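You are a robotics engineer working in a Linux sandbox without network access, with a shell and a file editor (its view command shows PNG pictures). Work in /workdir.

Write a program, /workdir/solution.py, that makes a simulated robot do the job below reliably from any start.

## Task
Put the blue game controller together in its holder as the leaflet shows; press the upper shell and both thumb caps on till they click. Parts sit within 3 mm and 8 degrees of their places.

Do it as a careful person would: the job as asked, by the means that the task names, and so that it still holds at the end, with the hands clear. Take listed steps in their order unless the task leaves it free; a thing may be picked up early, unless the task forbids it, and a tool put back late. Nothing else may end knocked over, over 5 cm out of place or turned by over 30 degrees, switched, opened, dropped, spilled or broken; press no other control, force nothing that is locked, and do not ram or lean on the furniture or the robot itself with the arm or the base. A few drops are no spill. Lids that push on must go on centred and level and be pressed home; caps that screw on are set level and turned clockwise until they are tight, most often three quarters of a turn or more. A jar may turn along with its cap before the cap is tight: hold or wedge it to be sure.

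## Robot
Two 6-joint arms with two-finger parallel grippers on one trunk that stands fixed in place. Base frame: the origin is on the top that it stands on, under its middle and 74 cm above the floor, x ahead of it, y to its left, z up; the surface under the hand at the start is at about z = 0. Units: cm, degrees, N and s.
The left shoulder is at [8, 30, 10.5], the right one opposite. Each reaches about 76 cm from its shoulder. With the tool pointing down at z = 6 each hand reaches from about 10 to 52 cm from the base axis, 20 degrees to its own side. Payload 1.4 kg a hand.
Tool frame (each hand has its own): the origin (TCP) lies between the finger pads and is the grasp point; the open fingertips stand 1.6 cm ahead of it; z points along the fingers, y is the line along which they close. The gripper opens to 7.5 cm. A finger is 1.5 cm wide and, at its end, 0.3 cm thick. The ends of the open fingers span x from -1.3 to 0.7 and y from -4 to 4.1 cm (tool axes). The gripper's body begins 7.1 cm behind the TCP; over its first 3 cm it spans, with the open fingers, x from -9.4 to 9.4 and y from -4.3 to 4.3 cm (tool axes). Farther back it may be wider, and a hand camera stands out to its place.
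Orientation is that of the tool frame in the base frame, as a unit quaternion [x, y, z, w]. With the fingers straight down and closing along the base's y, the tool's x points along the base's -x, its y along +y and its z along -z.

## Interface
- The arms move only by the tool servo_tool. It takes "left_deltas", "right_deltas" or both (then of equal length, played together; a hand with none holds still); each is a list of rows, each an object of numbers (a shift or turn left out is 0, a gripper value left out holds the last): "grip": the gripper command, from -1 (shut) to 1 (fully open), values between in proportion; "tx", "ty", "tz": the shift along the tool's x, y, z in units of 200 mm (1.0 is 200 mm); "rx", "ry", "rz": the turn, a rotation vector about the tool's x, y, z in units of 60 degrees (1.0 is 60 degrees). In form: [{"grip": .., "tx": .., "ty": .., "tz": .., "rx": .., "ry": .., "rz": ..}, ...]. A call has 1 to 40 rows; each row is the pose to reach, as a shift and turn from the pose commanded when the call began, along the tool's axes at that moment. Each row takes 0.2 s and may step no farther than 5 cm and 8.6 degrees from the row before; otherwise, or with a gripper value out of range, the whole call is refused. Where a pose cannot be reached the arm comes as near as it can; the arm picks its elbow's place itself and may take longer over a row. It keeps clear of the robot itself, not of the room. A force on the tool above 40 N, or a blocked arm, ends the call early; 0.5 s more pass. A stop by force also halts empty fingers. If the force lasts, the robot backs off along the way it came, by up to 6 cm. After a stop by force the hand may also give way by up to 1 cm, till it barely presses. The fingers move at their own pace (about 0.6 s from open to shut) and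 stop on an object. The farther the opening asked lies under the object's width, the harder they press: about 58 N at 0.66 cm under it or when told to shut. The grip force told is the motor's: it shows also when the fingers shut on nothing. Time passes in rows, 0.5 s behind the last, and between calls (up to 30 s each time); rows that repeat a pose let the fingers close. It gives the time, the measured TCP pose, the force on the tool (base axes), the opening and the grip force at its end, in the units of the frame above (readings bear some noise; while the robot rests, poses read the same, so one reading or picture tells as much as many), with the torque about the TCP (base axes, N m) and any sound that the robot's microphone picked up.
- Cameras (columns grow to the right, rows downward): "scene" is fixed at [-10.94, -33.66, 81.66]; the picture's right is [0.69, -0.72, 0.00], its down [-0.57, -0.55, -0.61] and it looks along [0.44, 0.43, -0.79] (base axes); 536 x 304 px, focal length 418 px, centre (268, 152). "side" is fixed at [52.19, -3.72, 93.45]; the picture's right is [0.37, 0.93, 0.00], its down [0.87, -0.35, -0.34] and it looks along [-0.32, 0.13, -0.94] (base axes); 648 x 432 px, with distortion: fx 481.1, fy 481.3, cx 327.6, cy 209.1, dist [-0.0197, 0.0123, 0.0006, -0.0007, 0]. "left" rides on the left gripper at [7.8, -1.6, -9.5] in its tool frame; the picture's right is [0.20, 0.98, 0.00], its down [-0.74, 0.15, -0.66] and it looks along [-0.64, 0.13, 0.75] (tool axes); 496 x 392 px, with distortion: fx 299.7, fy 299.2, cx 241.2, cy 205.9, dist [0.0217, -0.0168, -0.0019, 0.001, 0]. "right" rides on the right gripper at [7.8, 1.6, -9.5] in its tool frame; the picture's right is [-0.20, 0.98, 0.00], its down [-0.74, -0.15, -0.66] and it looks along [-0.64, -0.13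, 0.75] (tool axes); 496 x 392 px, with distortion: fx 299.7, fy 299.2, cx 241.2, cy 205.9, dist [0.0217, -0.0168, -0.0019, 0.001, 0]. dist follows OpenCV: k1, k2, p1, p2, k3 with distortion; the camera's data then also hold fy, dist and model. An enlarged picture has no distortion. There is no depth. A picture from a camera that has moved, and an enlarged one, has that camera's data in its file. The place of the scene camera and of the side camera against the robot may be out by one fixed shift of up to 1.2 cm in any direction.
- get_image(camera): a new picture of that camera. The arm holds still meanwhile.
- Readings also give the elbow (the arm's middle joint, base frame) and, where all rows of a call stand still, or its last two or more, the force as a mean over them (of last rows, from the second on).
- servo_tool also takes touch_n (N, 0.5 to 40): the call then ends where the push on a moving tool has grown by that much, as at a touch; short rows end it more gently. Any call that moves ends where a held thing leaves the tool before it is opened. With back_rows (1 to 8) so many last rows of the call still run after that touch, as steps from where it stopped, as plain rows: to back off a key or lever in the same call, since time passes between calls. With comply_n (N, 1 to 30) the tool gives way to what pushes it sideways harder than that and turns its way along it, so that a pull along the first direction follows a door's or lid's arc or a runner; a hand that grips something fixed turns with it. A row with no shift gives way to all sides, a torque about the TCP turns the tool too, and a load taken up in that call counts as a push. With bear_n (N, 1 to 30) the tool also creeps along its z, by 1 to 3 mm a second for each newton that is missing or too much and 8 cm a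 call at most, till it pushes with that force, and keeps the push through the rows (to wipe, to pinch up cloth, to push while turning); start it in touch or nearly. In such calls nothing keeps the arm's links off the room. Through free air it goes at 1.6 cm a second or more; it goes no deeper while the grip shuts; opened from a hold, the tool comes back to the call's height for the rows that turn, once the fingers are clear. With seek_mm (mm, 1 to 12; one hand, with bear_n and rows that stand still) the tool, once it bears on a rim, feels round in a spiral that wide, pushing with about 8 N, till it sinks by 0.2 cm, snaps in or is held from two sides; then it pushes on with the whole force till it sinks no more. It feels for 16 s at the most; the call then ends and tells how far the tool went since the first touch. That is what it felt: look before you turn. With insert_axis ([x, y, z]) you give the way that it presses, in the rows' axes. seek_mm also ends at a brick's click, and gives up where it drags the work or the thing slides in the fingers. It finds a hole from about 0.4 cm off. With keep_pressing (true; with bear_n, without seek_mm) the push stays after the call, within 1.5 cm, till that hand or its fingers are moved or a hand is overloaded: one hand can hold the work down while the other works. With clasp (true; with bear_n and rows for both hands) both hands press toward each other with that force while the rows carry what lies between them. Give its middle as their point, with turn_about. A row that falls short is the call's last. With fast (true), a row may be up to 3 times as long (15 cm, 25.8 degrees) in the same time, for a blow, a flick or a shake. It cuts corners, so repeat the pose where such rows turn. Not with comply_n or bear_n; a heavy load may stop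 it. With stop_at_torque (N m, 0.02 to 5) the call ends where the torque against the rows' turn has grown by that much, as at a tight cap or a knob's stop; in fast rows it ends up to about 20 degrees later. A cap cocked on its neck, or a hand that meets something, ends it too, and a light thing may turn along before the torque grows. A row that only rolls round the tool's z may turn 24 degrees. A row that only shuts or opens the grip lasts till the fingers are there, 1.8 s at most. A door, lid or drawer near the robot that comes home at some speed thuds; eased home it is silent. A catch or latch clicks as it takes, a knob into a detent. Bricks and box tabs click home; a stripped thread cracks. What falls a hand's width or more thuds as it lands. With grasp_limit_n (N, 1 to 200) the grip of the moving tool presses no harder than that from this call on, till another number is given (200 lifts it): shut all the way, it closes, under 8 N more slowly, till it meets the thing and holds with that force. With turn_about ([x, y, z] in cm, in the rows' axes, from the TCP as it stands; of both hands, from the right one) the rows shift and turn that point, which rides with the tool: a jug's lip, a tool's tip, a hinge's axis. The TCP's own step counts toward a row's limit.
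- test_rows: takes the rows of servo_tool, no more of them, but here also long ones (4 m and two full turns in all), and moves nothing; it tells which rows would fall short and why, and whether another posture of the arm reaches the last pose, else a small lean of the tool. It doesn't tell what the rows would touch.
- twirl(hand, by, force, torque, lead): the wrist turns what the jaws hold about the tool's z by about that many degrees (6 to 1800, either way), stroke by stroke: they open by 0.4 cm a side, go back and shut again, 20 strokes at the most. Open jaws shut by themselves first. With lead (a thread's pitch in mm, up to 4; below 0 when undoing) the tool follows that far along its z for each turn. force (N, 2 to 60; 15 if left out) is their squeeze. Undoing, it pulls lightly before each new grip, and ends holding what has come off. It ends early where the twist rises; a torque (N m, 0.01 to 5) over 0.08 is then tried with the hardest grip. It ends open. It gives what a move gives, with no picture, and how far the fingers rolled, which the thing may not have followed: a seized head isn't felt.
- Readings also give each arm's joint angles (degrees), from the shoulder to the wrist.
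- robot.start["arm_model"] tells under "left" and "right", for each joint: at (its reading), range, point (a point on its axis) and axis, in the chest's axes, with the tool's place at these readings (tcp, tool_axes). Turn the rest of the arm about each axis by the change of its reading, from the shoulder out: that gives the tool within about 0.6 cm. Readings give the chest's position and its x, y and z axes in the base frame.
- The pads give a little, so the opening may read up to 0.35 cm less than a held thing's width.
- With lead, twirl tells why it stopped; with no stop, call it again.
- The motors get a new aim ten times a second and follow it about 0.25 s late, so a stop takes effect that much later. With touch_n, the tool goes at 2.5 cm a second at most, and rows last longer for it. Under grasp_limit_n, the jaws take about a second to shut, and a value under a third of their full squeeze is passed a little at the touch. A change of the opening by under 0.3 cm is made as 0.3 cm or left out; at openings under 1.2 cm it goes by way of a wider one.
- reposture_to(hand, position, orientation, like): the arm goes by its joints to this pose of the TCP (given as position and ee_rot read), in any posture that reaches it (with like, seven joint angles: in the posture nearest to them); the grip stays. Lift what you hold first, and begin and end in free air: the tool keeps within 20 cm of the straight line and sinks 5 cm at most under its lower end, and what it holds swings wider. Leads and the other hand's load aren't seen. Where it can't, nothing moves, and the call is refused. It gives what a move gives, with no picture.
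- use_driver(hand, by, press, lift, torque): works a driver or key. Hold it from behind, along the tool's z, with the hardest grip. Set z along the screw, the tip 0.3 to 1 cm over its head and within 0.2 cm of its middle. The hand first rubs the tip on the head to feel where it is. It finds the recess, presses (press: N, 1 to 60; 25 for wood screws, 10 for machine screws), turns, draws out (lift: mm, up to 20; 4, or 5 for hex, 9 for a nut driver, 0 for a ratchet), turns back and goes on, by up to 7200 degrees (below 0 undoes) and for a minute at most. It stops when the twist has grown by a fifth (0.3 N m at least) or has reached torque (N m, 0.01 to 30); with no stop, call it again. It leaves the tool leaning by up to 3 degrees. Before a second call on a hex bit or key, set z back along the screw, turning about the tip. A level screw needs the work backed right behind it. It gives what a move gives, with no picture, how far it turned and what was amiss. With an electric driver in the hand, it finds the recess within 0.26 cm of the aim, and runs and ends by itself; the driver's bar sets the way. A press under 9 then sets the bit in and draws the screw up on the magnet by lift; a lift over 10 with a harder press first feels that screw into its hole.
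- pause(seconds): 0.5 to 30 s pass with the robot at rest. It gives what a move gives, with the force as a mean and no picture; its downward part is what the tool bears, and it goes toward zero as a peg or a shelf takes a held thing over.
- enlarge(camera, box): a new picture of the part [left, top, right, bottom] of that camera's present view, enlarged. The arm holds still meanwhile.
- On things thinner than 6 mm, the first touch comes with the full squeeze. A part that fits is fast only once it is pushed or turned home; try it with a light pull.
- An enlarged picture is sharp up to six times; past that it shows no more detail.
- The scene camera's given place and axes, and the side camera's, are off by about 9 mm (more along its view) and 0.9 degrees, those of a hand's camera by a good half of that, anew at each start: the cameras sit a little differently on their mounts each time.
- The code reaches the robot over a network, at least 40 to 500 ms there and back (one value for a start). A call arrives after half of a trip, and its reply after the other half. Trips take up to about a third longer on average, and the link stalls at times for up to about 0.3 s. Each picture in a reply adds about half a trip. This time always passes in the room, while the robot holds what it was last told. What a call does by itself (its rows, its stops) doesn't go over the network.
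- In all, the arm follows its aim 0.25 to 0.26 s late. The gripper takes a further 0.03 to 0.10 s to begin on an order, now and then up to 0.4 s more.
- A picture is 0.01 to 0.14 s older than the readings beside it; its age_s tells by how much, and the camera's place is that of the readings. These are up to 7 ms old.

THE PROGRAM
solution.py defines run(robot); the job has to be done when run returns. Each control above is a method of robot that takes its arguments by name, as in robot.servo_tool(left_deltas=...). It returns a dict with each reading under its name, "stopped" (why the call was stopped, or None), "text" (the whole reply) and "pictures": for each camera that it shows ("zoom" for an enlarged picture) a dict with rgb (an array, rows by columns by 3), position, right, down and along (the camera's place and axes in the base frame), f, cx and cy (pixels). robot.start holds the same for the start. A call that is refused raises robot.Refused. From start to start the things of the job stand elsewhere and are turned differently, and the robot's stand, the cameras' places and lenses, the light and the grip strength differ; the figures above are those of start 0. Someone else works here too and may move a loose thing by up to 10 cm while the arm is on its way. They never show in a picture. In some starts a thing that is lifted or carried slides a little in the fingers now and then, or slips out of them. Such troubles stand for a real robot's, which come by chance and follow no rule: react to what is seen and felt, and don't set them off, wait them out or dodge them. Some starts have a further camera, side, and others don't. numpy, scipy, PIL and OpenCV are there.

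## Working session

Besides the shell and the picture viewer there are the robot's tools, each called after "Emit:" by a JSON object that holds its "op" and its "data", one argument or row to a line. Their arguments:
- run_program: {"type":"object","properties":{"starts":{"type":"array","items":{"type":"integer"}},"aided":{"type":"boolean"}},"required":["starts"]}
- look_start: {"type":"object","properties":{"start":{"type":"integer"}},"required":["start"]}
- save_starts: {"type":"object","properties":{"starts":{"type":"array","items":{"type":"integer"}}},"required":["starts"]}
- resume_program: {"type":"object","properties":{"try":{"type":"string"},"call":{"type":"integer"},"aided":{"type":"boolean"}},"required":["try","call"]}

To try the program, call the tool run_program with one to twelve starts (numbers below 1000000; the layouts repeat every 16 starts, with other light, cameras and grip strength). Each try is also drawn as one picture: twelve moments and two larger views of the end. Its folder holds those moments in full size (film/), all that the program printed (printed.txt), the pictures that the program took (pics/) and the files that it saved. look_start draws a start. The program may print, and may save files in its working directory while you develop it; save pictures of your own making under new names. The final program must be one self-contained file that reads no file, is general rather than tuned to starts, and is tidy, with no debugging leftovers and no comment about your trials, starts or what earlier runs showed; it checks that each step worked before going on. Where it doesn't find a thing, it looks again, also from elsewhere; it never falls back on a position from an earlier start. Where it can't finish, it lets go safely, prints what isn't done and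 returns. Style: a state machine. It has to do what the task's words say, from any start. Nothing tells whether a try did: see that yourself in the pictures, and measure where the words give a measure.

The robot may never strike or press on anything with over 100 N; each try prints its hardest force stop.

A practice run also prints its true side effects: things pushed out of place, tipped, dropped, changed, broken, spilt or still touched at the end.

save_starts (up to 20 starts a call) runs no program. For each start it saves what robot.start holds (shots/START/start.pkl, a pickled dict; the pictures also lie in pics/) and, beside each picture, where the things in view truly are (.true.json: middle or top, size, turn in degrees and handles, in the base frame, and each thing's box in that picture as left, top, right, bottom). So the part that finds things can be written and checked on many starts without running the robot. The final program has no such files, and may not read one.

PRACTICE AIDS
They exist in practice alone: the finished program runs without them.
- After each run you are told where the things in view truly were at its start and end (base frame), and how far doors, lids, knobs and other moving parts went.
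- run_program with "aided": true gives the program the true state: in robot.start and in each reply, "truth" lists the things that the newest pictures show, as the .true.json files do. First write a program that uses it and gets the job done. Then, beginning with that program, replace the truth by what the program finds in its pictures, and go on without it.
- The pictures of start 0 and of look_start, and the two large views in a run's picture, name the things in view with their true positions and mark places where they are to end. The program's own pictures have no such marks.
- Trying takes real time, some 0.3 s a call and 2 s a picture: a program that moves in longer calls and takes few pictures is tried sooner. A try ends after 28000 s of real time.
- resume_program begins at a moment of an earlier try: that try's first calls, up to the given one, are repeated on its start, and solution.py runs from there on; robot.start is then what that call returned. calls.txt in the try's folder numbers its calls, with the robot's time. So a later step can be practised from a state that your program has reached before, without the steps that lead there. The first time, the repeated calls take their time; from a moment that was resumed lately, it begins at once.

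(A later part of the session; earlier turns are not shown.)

```bash
cd /workdir && ./lg 016 "#.*\(measure\|fit_held\)"
```

```text
[267 0s] == insert battery (robot 0s)
[271 4s] miss [ 0.06 0.18 0.66 -0.18 0.56 -0.09] F [-1.5 0.2 1.4] grip [-0.01 -0.08 0.01 -0.4 0.37 0.5 ]
[274 8s] miss [ 0.05 0.16 0.57 0.53 -0.1 -0.05] F [ 5.7 -1.4 0.7] grip [-0.01 -0.08 0.02 -0.34 0.44 0.53]
[277 11s] miss [0.02 0.06 0.57 0.33 0.17 0.26] F [-0.6 -0.2 -0.6] grip [-0.01 -0.08 0.02 -0.51 0.46 0.55]
[281 15s] miss [0. 0.04 0.25 0.11 0.09 0.38] F [2.8 0.3 5.2] grip [-0.01 -0.09 0.03 -0.57 0.31 0.48]
[281 15s] == release battery (robot 13s)
[285 19s] == inspect battery (robot 17s)
[288 22s] #9 inspect assembly score 0.59 n 1974 at [36.66 17.32 0.06] yaw -90.7 tilt 0.1 moved [-0. 0.12 0.06 0.05 -0.01 -0.18] 
[288 22s] #10 inspect battery score 0.76 n 421 at [38.46 17.15 0.96] yaw -90.5 tilt 0.3 moved [-0. -0.03 0.06 -0.26 0.21 0.07] 
[288 22s] truth [38.5, 17.0, 1.5] -90.0 0 [0.9, 2.0]
[288 22s] == next_part battery (robot 19s)
[288 22s] == plan board (robot 19s)
[288 22s] move left board cost 1.1 {'yaw': 90, 'width': 2.4, 'tip': 0.24, 'middle': (0, -0.8)} open 4.0 tool yaw -90 tilt 0 from [37.84 31. 0. ] spot None
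[288 22s] == approach board (robot 19s)
[291 25s] #11 locate board score 0.62 n 525 at [37.84 30.77 -0.08] yaw 179.9 tilt 1.1 moved [-0.04 -0.04 -0.08 -0.22 1.03 -7.08] left
[292 26s] == grasp board (robot 23s)
[294 28s] #13 grasp board score 0.69 n 789 at [38.03 30.66 0.04] yaw 179.3 tilt 0.4 moved [ 0.07 -0.12 0.04 0.25 -0.32 -0.61] 
[296 29s] #14 grasp board score 0.69 n 748 at [38.01 30.64 0.02] yaw 179.3 tilt 0.1 moved [ 0.01 0. 0.02 0.01 -0.14 -0.03] 
[298 30s] #15 grasp board score 0.65 n 702 at [37.99 30.76 -0.04] yaw 179.5 tilt 0.1 moved [-0.01 0.12 -0.04 0.04 -0.11 0.18] 
[305 37s] == carry board (robot 33s)
[309 43s] miss [-0.01 0.12 3.26 0.73 0.14 0.27] F [-2.5 2.1 -1.4] grip [-0. -0.17 -0.15 0.25 -0.52 0.09]
[309 43s] == insert board (robot 38s)
[313 47s] miss [-0.02 -0.12 0.9 0.02 -0.13 -0.26] F [ 2.2 0.1 -0.1] grip [-0. -0.18 -0.14 0.2 -0.58 0.05]
[316 51s] miss [-0.04 -0.08 0.85 -0. -0.1 -0.44] F [-0.1 -0.1 1.6] grip [ 0. -0.18 -0.13 0.17 -0.6 0.05]
[319 54s] miss [-0.01 0. 0.84 0.03 -0.12 -0.43] F [ 0.4 -0.2 -0.9] grip [ 0. -0.17 -0.14 0.2 -0.55 0.08]
[323 59s] miss [-0.06 0.05 0.04 -0.08 -0.04 0.02] F [ 0. -0.8 3.5] grip [-0. -0.18 -0.13 0.53 -0.43 0.07]
[323 59s] == release board (robot 52s)
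[327 64s] == inspect board (robot 56s)
[330 66s] #27 inspect assembly score 0.62 n 1514 at [36.63 17.27 0.06] yaw -90.6 tilt 0.1 moved [-0.03 0.07 0.06 0.04 0.13 -0.02] 
[330 66s] #28 inspect board score 0.59 n 687 at [38.44 17.22 2.13] yaw -90.6 tilt 0.4 moved [-0.05 0.04 0.03 0.05 -0.36 -0.1 ] 
[330 66s] truth [38.4, 17.1, 3.2] -90.0 0 [2.1, 4.2]
[330 66s] == next_part board (robot 58s)
[330 66s] == plan key row (robot 58s)
[330 66s] move left key row cost 0.8 {'yaw': 0, 'width': 0.82, 'tip': 0.7, 'middle': (0, 0)} open 2.42 tool yaw 1 tilt 15 from [45.52 7.59 0. ] spot (array([24. , 7.5]), -90)
[330 66s] == approach key row (robot 58s)
[333 69s] #29 locate key row score 0.47 n 265 at [45.73 7.54 -0.08] yaw -179.0 tilt 0.1 moved [ 0.06 0.03 -0.08 0.05 -0.03 7.77] left
[334 70s] == grasp key row (robot 61s)
[336 71s] #31 grasp key row score 0.35 n 508 at [45.79 7.66 0.03] yaw 0.9 tilt 0.2 moved [ 0.06 0.12 0.03 0.16 -0.07 -0.07] 
[338 72s] #32 grasp key row score 0.32 n 483 at [45.79 7.7 -0.04] yaw 1.6 tilt 0.2 moved [ 0.01 0.06 -0.04 0.15 -0.03 0.72] 
[340 73s] #33 grasp key row score 0.31 n 472 at [45.76 7.56 0.1 ] yaw 1.0 tilt 0.1 moved [-0.03 -0.13 0.1 0.05 -0.09 -0.64] 
[347 79s] == set_aside key row (robot 70s)
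[358 91s] == plan key row (robot 82s)
[358 91s] move left key row cost 0.3 {'yaw': 90, 'width': 4.35, 'tip': 0.75, 'middle': (0.0, 0.0)} open 5.949999999999999 tool yaw -0 tilt 0 from [23.95 7.44 0. ] spot None
[358 91s] == approach key row (robot 82s)
[361 95s] #36 locate key row score 0.52 n 336 at [23.73 8.1 0.03] yaw -89.0 tilt 0.0 moved [ 0.02 -0.01 0.03 -0.02 -0.04 0.96] left
[362 96s] == grasp key row (robot 85s)
[364 97s] #38 grasp key row score 0.46 n 604 at [23.74 8.01 0.02] yaw -89.0 tilt 0.2 moved [ 0.02 -0.09 0.02 -0.1 -0.17 0.07] 
[366 98s] #39 grasp key row score 0.44 n 595 at [23.62 7.99 -0.01] yaw -89.3 tilt 0.2 moved [-0.09 -0.04 -0.01 -0.06 -0.17 -0.31] 
[368 99s] #40 grasp key row score 0.42 n 576 at [23.75 8.06 0.03] yaw -88.9 tilt 0.2 moved [ 0.14 0.07 0.03 0. -0.16 0.34] 
[373 103s] PRINT key row: the fingers hold 4.6 cm, not 4.3
[373 103s] == recover key row (robot 92s)
[373 103s] END
```

```bash
cd /workdir && wc -l src/* dev/* && cat build.sh lg
```

```text
       74 src/a_head.py
       98 src/b_mesh.py
      116 src/c_models.py
      234 src/d_fit.py
      229 src/e_arm.py
      125 src/f_room.py
       82 src/g_parts.py
      229 src/h_bench.py
      102 src/i_plan.py
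      320 src/j_job.py
       60 dev/base0.py
       60 dev/errs.pkl
      121 dev/exp1.py
       24 dev/exp2.py
       19 dev/exp3.py
        4 dev/holder_poses.pkl
        8 dev/layouts.py
       54 dev/lib.py
       26 dev/load.py
       98 dev/models.py
    28921 dev/obs.pkl
    11665 dev/obs_battery.pkl
    36894 dev/obs_board.pkl
    92505 dev/obs_cap.pkl
    63167 dev/obs_cross.pkl
     1047 dev/obs_keys.pkl
    61554 dev/obs_red.pkl
    13893 dev/obs_upper.pkl
    46735 dev/obs_yellow.pkl
        8 dev/ov.py
        0 dev/par.json
        2 dev/r.py
       19 dev/rect.py
       14 dev/rect2.py
       18 dev/t1.py
       15 dev/t2.py
       30 dev/t3.py
       56 dev/t4.py
       25 dev/t5.py
       37 dev/t6.py
       10 dev/t7.py
      110 dev/tail.py
        9 dev/view.py
   358817 total
#!/bin/bash
# usage: build.sh [extra dev files]
cd /workdir; cat src/[a-z]_*.py "$@" > solution.py; python3 -m py_compile solution.py
#!/bin/bash
# lg RUN [pattern to drop]
grep -v "${2:-#}" /workdir/runs/$1*/log.txt | sed 's/ err .*//; s/  */ /g' | cut -c1-${3:-190}
```

```bash
cd /workdir && cat src/a_head.py src/b_mesh.py src/c_models.py src/d_fit.py
```

```text
"""Assemble the blue game controller in its holder.

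Every part is known as a small coloured mesh.  The hand cameras fit these meshes to the
edges in their pictures, which tells where a part lies, how it sits in the fingers and
where its seat is.  A state machine fetches, seats and checks one part after the other.
Units: cm, degrees, N.  Poses are 4x4 matrices.
"""
import itertools

import cv2
import numpy as np
from scipy import ndimage
from scipy.spatial import ConvexHull
from scipy.spatial.distance import cdist
from scipy.spatial.transform import Rotation


# ---------------------------------------------------------------- poses

def pose(position=(0, 0, 0), rotation=None):
    T = np.eye(4)
    T[:3, 3] = position
    if rotation is not None:
        T[:3, :3] = rotation
    return T


def turn(vector):
    """Rotation matrix of a rotation vector given in degrees."""
    return cv2.Rodrigues(np.radians(np.asarray(vector, float)))[0]


def turn_vector(rotation):
    return Rotation.from_matrix(rotation[:3, :3]).as_rotvec(degrees=True)


def flat(x=0.0, y=0.0, z=0.0, yaw=0.0):
    return pose((x, y, z), turn((0, 0, yaw)))


def inv(T):
    return pose(-T[:3, :3].T @ T[:3, 3], T[:3, :3].T)


def apply(T, points):
    return np.asarray(points, float) @ T[:3, :3].T + T[:3, 3]


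def yaw_of(T):
    return np.degrees(np.arctan2(T[1, 0] - T[0, 1], T[0, 0] + T[1, 1]))


def tilt_of(T):
    return np.degrees(np.arccos(np.clip(T[2, 2], -1, 1)))


def wrap(angle, period=360.0):
    return (angle + period / 2) % period - period / 2


def norm(vector):
    return float(np.linalg.norm(vector))


def nudged(T, step):
    """T shifted by step[:3] and turned about its own origin by step[3:]."""
    return pose(T[:3, 3] + step[:3], turn(step[3:]) @ T[:3, :3])


def step_between(A, B):
    """The step that nudges A onto B."""
    return np.r_[B[:3, 3] - A[:3, 3], turn_vector(B[:3, :3] @ A[:3, :3].T)]


# ---------------------------------------------------------------- meshes

def circle(radius, x=0.0, y=0.0, corners=20):
    a = np.arange(corners) * 2 * np.pi / corners
    radius *= 1 + (np.pi / corners) ** 2 / 3
    return np.c_[x + radius * np.cos(a), y + radius * np.sin(a)]


def oblong(length, width, x=0.0, y=0.0, radius=0.0):
    """Counter-clockwise outline of a rectangle, with rounded corners if a radius is given."""
    points = []
    for k, (sx, sy) in enumerate(((1, 1), (-1, 1), (-1, -1), (1, -1))):
        for a in np.radians(90 * k + np.linspace(0, 90, 4 if radius else 1)):
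            points.append((x + sx * (length / 2 - radius) + radius * np.cos(a),
                           y + sy * (width / 2 - radius) + radius * np.sin(a)))
    return np.array(points)


def cross(length, width, x=0.0, y=0.0):
    a, b = length / 2, width / 2
    quarter = np.array([a - 1j * b, a + 1j * b, b + 1j * b])
    points = np.concatenate([quarter * 1j ** k for k in range(4)])
    return np.c_[x + points.real, y + points.imag]


def inset(outline, by):
    side = np.roll(outline, -1, 0) - outline
    ahead = np.c_[-side[:, 1], side[:, 0]] / np.linalg.norm(side, axis=1)[:, None]
    behind = np.roll(ahead, 1, 0)
    return outline + by * (ahead + behind) / (1 + (ahead * behind).sum(1))[:, None]


def triangulate(outline):
    """Ear clipping of a counter-clockwise polygon."""
    def area(a, b, c):
        return (b[0] - a[0]) * (c[..., 1] - a[1]) - (b[1] - a[1]) * (c[..., 0] - a[0])

    left, triangles = list(range(len(outline))), []
    while len(left) > 2:
        for k in range(len(left)):
            ear = [left[k - 2], left[k - 1], left[k]]
            a, b, c = outline[ear]
            rest = outline[[i for i in left if i not in ear]]
            inside = (area(a, b, rest) > 0) & (area(b, c, rest) > 0) & (area(c, a, rest) > 0)
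            if area(a, b, c) > 0 and not inside.any():
                break
        triangles.append(ear)
        left.remove(ear[1])
    return triangles


class Mesh:
    """Coloured triangles, and the lines between them that may show as edges."""

    def __init__(self):
        self.points = np.zeros((0, 3))
        self.faces = np.zeros((0, 3), int)
        self.colours = np.zeros((0, 3))
        self.lines = np.zeros((0, 2), int)

    def loft(self, colour, *rings):
        """Skin rings of (outline, height[, colour from here on]) and close the last one."""
        n = len(rings[0][0])
        here = np.arange(n)
        after = (here + 1) % n
        for k, (outline, height, *paint) in enumerate(rings):
            colour = paint[0] if paint else colour
            first = len(self.points)
            self.points = np.vstack([self.points, np.c_[outline, np.broadcast_to(height, n)]])
            lines = [np.c_[here, after]]
            if k < len(rings) - 1:
                faces = np.vstack([np.c_[here, after, after + n], np.c_[here, after + n, here + n]])
                lines.append(np.c_[here, here + n])
            else:
                faces = np.array(triangulate(outline))
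            self.faces = np.vstack([self.faces, faces + first])
            self.lines = np.vstack([self.lines, np.vstack(lines) + first])
            self.colours = np.vstack([self.colours, np.tile(colour, (len(faces), 1))])
        return self

    def prism(self, colour, outline, foot, top):
        return self.loft(colour, (outline, foot), (outline, top))

    def patch(self, colour, outline, height):
        return self.loft(colour, (outline, height + 0.002))


def joined(placed):
    """One mesh out of several (mesh, pose) pairs."""
    whole = Mesh()
    for mesh, T in placed:
        whole.faces = np.vstack([whole.faces, mesh.faces + len(whole.points)])
        whole.lines = np.vstack([whole.lines, mesh.lines + len(whole.points)])
        whole.colours = np.vstack([whole.colours, mesh.colours])
        whole.points = np.vstack([whole.points, apply(T, mesh.points)])
    return whole


# ---------------------------------------------------------------- the things of the job
# The holder's frame lies on the table under the lower shell: x runs along the controller
# to the robot's right, y away from the robot.  A part's frame lies in its underside.

TABLE, BLACK, GREY, WHITE = (85, 125, 100), (42, 42, 44), (165, 165, 165), (205, 205, 200)
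BLUE, DEEP_BLUE, ORANGE = (55, 100, 170), (42, 78, 135), (225, 120, 40)

HALF_OUTLINE = np.array([(3.77, -0.97), (4.07, -2.81), (4.33, -3.53), (4.85, -4.10), (5.56, -4.42), (6.33, -4.44),
                         (7.05, -4.16), (7.59, -3.65), (7.91, -2.97), (7.94, -2.23), (7.46, 0.83), (7.50, 2.36),
                         (7.32, 3.27), (6.85, 3.97), (6.14, 4.45), (5.30, 4.62)])
OUTLINE = np.vstack([HALF_OUTLINE, HALF_OUTLINE[::-1] * (-1, 1)])
FLOOR, RIM, POST_TOP = 0.9, 1.81, 2.1


def plate_mesh():
    mesh = Mesh().prism((200, 200, 195), oblong(18.92, 12.33, radius=0.77), 0, 0.6)
    pins = [(0, 5.07), (0, -1.42)]
    for side in (1, -1):
        pins += [(side * 4.49, 5.07), (side * 8.05, -0.06), (side * 6.24, -4.89)]
        for y in (5.4, -5.38):
            mesh.patch((150, 150, 150), circle(0.4, side * 8.7, y, 12), 0.6)
    for x, y in pins:
        mesh.loft((200, 200, 195), (circle(0.4, x, y, 10), 0.6), (circle(0.32, x, y, 10), 1.42))
    return mesh


def lower_shell_mesh():
    inner = inset(OUTLINE, 0.23)
    mesh = Mesh().loft(BLUE, (inset(OUTLINE, 0.045), 0.6), (OUTLINE, RIM), (inner, RIM), (inner, FLOOR, DEEP_BLUE))
    for side in (1, -1):
        ring, well = circle(1.24, side * 5.92, -2.36), circle(1.033, side * 5.92, -2.36)
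        mesh.loft(BLUE, (ring, FLOOR), (ring, 1.515), (well, 1.515), (well, FLOOR + 0.01, DEEP_BLUE))
        mesh.prism(BLUE, oblong(4.37, 0.22, 0, 1.8 + side * 1.67), FLOOR, 1.25)
        mesh.prism(BLUE, oblong(0.22, 2.3, side * 2.6, 1.8), FLOOR, 1.25)
        for y in (0.33, 3.43):
            mesh.prism(BLUE, circle(0.35, side * 3.5, y, 12), FLOOR, POST_TOP)
        mesh.prism(BLUE, circle(0.187, side * 3.5, 3.43, 10), POST_TOP, 2.7)
    return mesh


def motor_mesh(band, weight):
    body = circle(0.99, corners=28)
    mesh = Mesh().loft((60, 70, 70), (body, 0), (body, 0.23, band), (body, 1.47, (115, 150, 135)),
                       (body, 1.73, (170, 170, 175)))
    return mesh.prism((150, 110, 25), circle(weight, corners=28), 1.885, 2.3)


def battery_mesh():
    mesh = Mesh().prism(WHITE, oblong(4.8, 3.02, radius=0.185), 0, 1.0)
    for y in (1.0, -1.0):
        mesh.patch(ORANGE, oblong(4.2, 0.5, 0, y), 1.0)
    return mesh.patch(ORANGE, circle(0.33, corners=12), 1.0)


def board_mesh():
    mesh = Mesh().prism((30, 85, 45), oblong(12.4, 4.4, radius=0.57), 0, 0.16)
    for outer, inner in ((oblong(2.395, 2.395, 0, -0.8, 0.29), oblong(1.477, 1.477, 0, -0.8, 0.01)),
                         (oblong(5.49, 1.39, 0, 1.448, 0.2), oblong(5.075, 0.98, 0, 1.448, 0.01))):
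        mesh.loft(GREY, (outer, 0.16), (outer, 0.58), (inner, 0.58), (inner, 0.255, (125, 125, 125)))
    for x in (5.0, -5.0):
        box, stick = oblong(1.58, 1.58, x), circle(0.21, x, 0, 10)
        mesh.loft((80, 100, 85), (box, 0.16), (box, 1.067, GREY))
        mesh.prism(BLACK, circle(0.44, x, 0, 12), 1.067, 1.29)
        mesh.loft(WHITE, (stick, 1.29), (stick, 1.95), (circle(0.12, x, 0, 10), 2.09))
    return mesh


def key_row_mesh():
    strip = oblong(5.0, 0.86)
    mesh = Mesh().loft(BLACK, (strip, 0), (strip, 0.6, (60, 58, 60)))
    for k in (-1.5, -0.5, 0.5, 1.5):
        key = oblong(0.9, 0.82, k * 1.15)
        mesh.loft((180, 95, 30), (key, 0.6), (key, 1.55, (205, 108, 35)), (inset(key, 0.11), 1.74, (235, 128, 45)))
    return mesh


def cross_key_mesh():
    arms = cross(2.2, 0.8)
    mesh = Mesh().prism((190, 185, 165), oblong(1.38, 1.38), 0, 0.3)
    mesh.prism((195, 190, 170), circle(1.25, corners=24), 0.3, 0.51)
    return mesh.loft((190, 185, 165), (arms, 0.51), (arms, 1.51, (205, 200, 180)),
                     (inset(arms, 0.126), 1.7, (230, 225, 200)))


def upper_shell_mesh():
    top, dark = 1.83, (25, 35, 35)
    mesh = Mesh().prism((65, 110, 185), OUTLINE, 0, top)
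    for hole in (circle(0.77, 5.0, 1.86), circle(0.77, -5.0, 1.86), cross(2.37, 0.97, 0, 1.07),
                 oblong(4.52, 0.93, 0, 3.295)):
        mesh.patch(dark, hole, top)
    return mesh


def cap_mesh():
    stem, head, crown = (circle(radius, corners=24) for radius in (0.58, 1.0, 0.88))
    return Mesh().loft(BLACK, (stem, 0), (stem, 1.02), (head, 1.02), (head, 1.575, (48, 48, 50)),
                       (crown, 1.7, (58, 58, 60)))


def finger_mesh(opening):
    """Both fingers in the tool frame: wedges whose straight edge faces the hand camera."""
    mesh = Mesh()
    for side in (1, -1):
        rings = []
        for z, back, thickness in ((-7.5, -6.4, 2.38), (-4.78, -6.4, 2.38), (-2.67, -4.36, 1.47),
                                   (-0.86, -2.86, 0.71), (1.6, -0.44, 0.26)):
            front, inner = 0.7 - 0.014 * (1.6 - z), 0.054 * (1.6 - z) - 0.05
            middle = side * (opening + thickness + inner) / 2
            rings.append((oblong(front - back, thickness - inner, (front + back) / 2, middle), z))
        mesh.loft(BLACK, *rings)
    return mesh


PLATE, LOWER_SHELL = plate_mesh(), lower_shell_mesh()


# ---------------------------------------------------------------- fitting meshes to pictures

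# Log colour to (brightness, red-green, yellow-blue); brightness counts less, for shadows.
OPPONENT = np.array([[0.25, 0.25, 0.25], [0.9, -0.9, 0.0], [0.5, 0.5, -1.0]], np.float32)


def opponent(rgb):
    return np.log(np.asarray(rgb, np.float32) + 12) @ OPPONENT.T


class View:
    """A picture without distortion, and the pose of its camera."""

    def __init__(self, picture, camera_pose=None):
        self.rgb = np.asarray(picture["rgb"], np.float32)
        self.height, self.width = self.rgb.shape[:2]
        self.f = float(picture["f"])
        self.centre = np.array([picture["cx"], picture["cy"]], float) - 0.5
        if picture.get("dist") is not None:
            K = np.array([[self.f, 0, self.centre[0]], [0, self.f, self.centre[1]], [0, 0, 1]])
            lens = K.copy()
            lens[1, 1] = picture.get("fy", self.f)
            maps = cv2.initUndistortRectifyMap(lens, np.asarray(picture["dist"], float), None, K,
                                               (self.width, self.height), cv2.CV_32FC1)
            self.rgb = cv2.remap(self.rgb, *maps, cv2.INTER_LINEAR, borderMode=cv2.BORDER_REPLICATE)
        if camera_pose is None:
            axes = np.c_[picture["right"], picture["down"], picture["along"]]
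            camera_pose = pose(picture["position"], Rotation.from_matrix(axes).as_matrix())
        self.pose = camera_pose

    def project(self, points):
        """Pixels and depths of points."""
        local = apply(inv(self.pose), points)
        depth = local[..., 2]
        return self.centre + self.f * local[..., :2] / np.maximum(depth, 0.5)[..., None], depth

    def on_plane(self, pixels, height=0.0):
        rays = np.c_[(np.atleast_2d(pixels) - self.centre) / self.f, np.ones(len(np.atleast_2d(pixels)))]
        rays = rays @ self.pose[:3, :3].T
        reach = (height - self.pose[2, 3]) / np.minimum(rays[:, 2], -1e-3)
        return self.pose[:3, 3] + rays * reach[:, None]

    def holds(self, pixels, margin=0.0):
        return ((pixels > margin) & (pixels < np.array([self.width, self.height]) - 1 - margin)).all(-1)

    def box(self, point, size):
        """The part of the picture that shows `size` cm around a point, enlarged six times at most."""
        pixel, depth = self.project(point)
        whole = np.array([self.width, self.height], float)
        half = whole / 2 * np.clip(self.f * size / max(depth, 1.0) / whole.min(), 1 / 6, 1)
        middle = np.clip(pixel, half, whole - half)
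        return np.clip(np.r_[middle - half, middle + half], 0, np.tile(whole, 2)).tolist()

    def sample(self, pixels):
        pixels = np.asarray(pixels, np.float32)
        return cv2.remap(self.rgb, pixels[..., 0], pixels[..., 1], cv2.INTER_LINEAR,
                         borderMode=cv2.BORDER_REPLICATE)


class Render:
    """Tells which face of some placed meshes a view shows at a pixel."""

    def __init__(self, view, placed):
        corners = np.vstack([apply(T, mesh.points)[mesh.faces] for mesh, T in placed])
        colours = np.vstack([mesh.colours for mesh, _ in placed])
        owners = np.concatenate([np.full(len(mesh.faces), k) for k, (mesh, _) in enumerate(placed)])
        normals = np.cross(corners[:, 1] - corners[:, 0], corners[:, 2] - corners[:, 0])
        normals /= np.linalg.norm(normals, axis=1)[:, None] + 1e-12
        pixels, depth = view.project(corners)
        corner = np.concatenate([pixels, np.ones(pixels.shape[:2] + (1,))], -1)
        keep = ((depth > 0.5).all(1) & (np.linalg.det(corner) < -0.02) & (pixels.max(1) > 0).all(1)
                & (pixels.min(1) < (view.width, view.height)).all(1))
        self.low, self.high = pixels[keep].min(1), pixels[keep].max(1)
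        self.weights = np.linalg.inv(corner[keep])
        self.planes = np.vstack([np.einsum("fij,fj->fi", self.weights, 1 / depth[keep]), np.zeros(3)])
        shade = 0.62 + 0.38 * np.maximum(normals[keep, 2:], 0)
        self.colours = np.vstack([colours[keep] * shade, TABLE])
        self.owners = np.r_[owners[keep], -1]

    def faces_at(self, pixels):
        """Index of the nearest face at each pixel; -1 is the table."""
        x, y = pixels[:, :1].astype(np.float32), pixels[:, 1:].astype(np.float32)
        point, face = np.nonzero((x >= self.low[:, 0]) & (x <= self.high[:, 0])
                                 & (y >= self.low[:, 1]) & (y <= self.high[:, 1]))
        where = np.c_[pixels[point], np.ones(len(point))]
        inside = (np.einsum("ni,nij->nj", where, self.weights[face]) > -1e-6).all(1)
        order = np.argsort((where[inside] * self.planes[face[inside]]).sum(1))
        found = np.full(len(pixels), -1)
        found[point[inside][order]] = face[inside][order]
        return found

    def nearness(self, faces, pixels):
        return (np.c_[pixels, np.ones(len(pixels))] * self.planes[faces]).sum(1)


class Edges:
    """Points on the edges that a placed mesh should show in a view, with their colour steps."""

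    def __init__(self, view, mesh, T, others=(), spacing=4.0):
        self.view = view
        ends, depth = view.project(apply(T, mesh.points)[mesh.lines])
        along = ends[:, 1] - ends[:, 0]
        length = np.linalg.norm(along, axis=1) * (depth > 0.5).all(1)
        spacing = max(spacing, np.minimum(length, 500).sum() / 5000)
        total = np.cumsum(np.minimum(length, 2000))
        marks = np.arange(spacing / 2, total[-1], spacing)
        line = np.searchsorted(total, marks)
        share = 1 - (total[line] - marks) / np.minimum(length[line], 2000)
        start, end = mesh.points[mesh.lines[line].T]
        points = start + share[:, None] * (end - start)
        pixels, depth = view.project(apply(T, points))
        normals = np.c_[along[line, 1], -along[line, 0]] / length[line, None]

        render = Render(view, [(mesh, T), *others])
        front, back = render.faces_at(pixels + 1.5 * normals), render.faces_at(pixels - 1.5 * normals)
        nearest = np.maximum(render.nearness(front, pixels), render.nearness(back, pixels))
        steps = opponent(render.colours[front]) - opponent(render.colours[back])
        size = np.linalg.norm(steps, axis=1)
        keep = view.holds(pixels, 3) & (np.abs(nearest * depth - 1) * depth < 0.02) & (size > 0.1)
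        self.line, self.share = line[keep], share[keep]
        self.points, self.pixels, self.normals = points[keep], pixels[keep], normals[keep]
        self.size, self.steps = size[keep], steps[keep] / size[keep, None]

    def __len__(self):
        return len(self.points)

    def strength(self, gradient, axes=1):
        """0..1: how well colour gradients, indexed by point first, agree with the steps."""
        extra = (slice(None),) + (None,) * axes
        along = np.maximum((gradient * self.steps[extra]).sum(-1), 0)
        along *= along ** 2 / ((gradient ** 2).sum(-1) + 1e-6)
        return along ** 2 / (along ** 2 + (0.012 + 0.05 * self.size[extra]) ** 2)

    def search(self, reach):
        """Find the likeliest edges across each point: their offsets in pixels and strengths."""
        offsets = np.arange(-int(reach) - 4, int(reach) + 4.5, 0.5)
        across = self.pixels[:, None] + offsets[:, None] * self.normals[:, None]
        tangent = self.normals[:, None, ::-1] * (1, -1)
        colour = sum(self.view.sample(across + k * tangent) for k in (-1.5, 0, 1.5)) / 3
        slope = 2 * ndimage.gaussian_filter1d(colour, 1.6, axis=1, order=1)
        strength = self.strength((slope / (colour + 12)) @ OPPONENT.T)
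        steepness = np.linalg.norm(slope, axis=2)
        before, here, after = steepness[:, :-2], steepness[:, 1:-1], steepness[:, 2:]
        peaks = strength[:, 1:-1] * ((here > before) & (here >= after))
        exact = offsets[1:-1] + 0.25 * (after - before) / np.maximum(2 * here - before - after, 1e-6)
        best = np.argsort(-peaks, axis=1)[:, :4]
        self.offsets = np.take_along_axis(exact, best, 1)
        self.strengths = np.take_along_axis(peaks, best, 1)

    def match(self, T, spread):
        """Distance of each point, placed by T, to its likeliest edge, and the belief in it."""
        pixels, _ = self.view.project(apply(T, self.points))
        gaps = self.offsets - ((pixels - self.pixels) * self.normals).sum(1)[:, None]
        belief = self.strengths * np.exp(-0.5 * (gaps / spread) ** 2)
        best = belief.argmax(1)[:, None]
        return np.take_along_axis(gaps, best, 1)[:, 0], np.take_along_axis(belief, best, 1)[:, 0]

    def jacobian(self, T):
        """Pixels that each point moves across its edge for each unit of a step of T."""
        world = apply(T, self.points)
        pixels, depth = self.view.project(world)
        local = np.c_[self.view.f * self.normals, -((pixels - self.view.centre) * self.normals).sum(1)]
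        shift = (local / depth[:, None]) @ self.view.pose[:3, :3].T
        return np.c_[shift, np.radians(np.cross(world - T[:3, 3], shift))]


class Fit:
    """The pose at which a mesh best explains the edges in some views.

    `slack` holds the standard deviations of the guess along and about its own axes.  `score`
    is the share of the expected edges that were found, `doubt` the deviations that remain.
    """

    def __init__(self, views, mesh, guess, slack, others=(), reach=8.0, start=None):
        axes = np.kron(np.eye(2), guess[:3, :3])
        prior = axes @ np.diag(1 / np.asarray(slack, float) ** 2) @ axes.T
        self.pose = guess if start is None else start
        self.score, self.count, self.doubt = 0.0, 0, np.asarray(slack, float)
        for spreads in ((reach, reach, reach / 1.5, reach / 2), (reach / 2, reach / 3, 2, 1.5), (1.5, 1, 1)):
            edges = [e for e in (Edges(v, mesh, self.pose, others) for v in views) if len(e) > 5]
            if not edges:
                self.score = 0.0
                return
            for e in edges:
                e.search(1.5 * spreads[0])
            for spread in spreads:
                gap, belief = np.hstack([e.match(self.pose, spread) for e in edges])
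                J = np.vstack([e.jacobian(self.pose) for e in edges])
                weighted = J.T * belief / max(1.0, spread / 2) ** 2
                information = weighted @ J + prior
                pull = weighted @ gap + prior @ step_between(self.pose, guess)
                self.pose = nudged(self.pose, np.linalg.solve(information, pull))
        belief = np.concatenate([e.match(self.pose, 1.2)[1] for e in edges])
        self.score, self.count = float(belief.mean()), len(belief)
        self.doubt = np.sqrt(np.diag(np.linalg.inv(information)))


def sweep(view, mesh, guesses, radius, others=(), keep=1):
    """Slide the edges of each guessed pose over the picture, by up to `radius` cm.

    Gives the best (score, pose) pairs; the poses keep their heights.
    """
    depth = view.project(guesses[0][:3, 3])[1]
    cell = max(1.0, view.f / depth * np.ptp(mesh.points[:, :2], axis=0).max() / 70, view.f / depth * radius / 28)
    colours = opponent(cv2.GaussianBlur(view.rgb, (0, 0), 0.7 * cell))
    rows, columns = int(view.height / cell), int(view.width / cell)
    shrink = np.float32([[cell, 0, 0], [0, cell, 0]])
    colours = cv2.warpAffine(colours, shrink, (columns, rows), flags=cv2.INTER_LINEAR | cv2.WARP_INVERSE_MAP)
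    span = int(radius * view.f / depth / cell) + 1
    slopes = [np.pad(g, ((span + 1,) * 2, (span + 1,) * 2, (0, 0))) for g in np.gradient(colours, axis=(1, 0))]
    windows = [np.lib.stride_tricks.sliding_window_view(g, (2 * span + 1,) * 2, (0, 1)) for g in slopes]
    results = []
    for guess in guesses:
        edges = Edges(view, mesh, guess, others, spacing=max(2.5, 2 * cell))
        if len(edges) < 8:
            continue
        x, y = np.round(edges.pixels / cell).astype(int).T + 1
        normals = edges.normals.astype(np.float32)[:, :, None, None, None]
        gradient = np.moveaxis(windows[0][y, x] * normals[:, 0] + windows[1][y, x] * normals[:, 1], 1, -1)
        scores = edges.strength(0.6 * gradient, axes=2).mean(0)
        row, column = np.unravel_index(scores.argmax(), scores.shape)
        middle = apply(guess, edges.points.mean(0))
        shifted = view.project(middle)[0] + cell * np.array([column - span, row - span])
        shift = view.on_plane(shifted, middle[2])[0] - middle
        results.append((float(scores.max()), pose(shift) @ guess))
    return sorted(results, key=lambda r: -r[0])[:keep]


def close_fit(views, mesh, guess, slack, others=(), reach=12.0, start=None):
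    """A fit that is run twice: from afar on the first view, then from close by on all."""
    rough = Fit(views[:1], mesh, guess, slack, others, reach, start)
    return Fit(views, mesh, guess, slack, others, 4.0, rough.pose)
```

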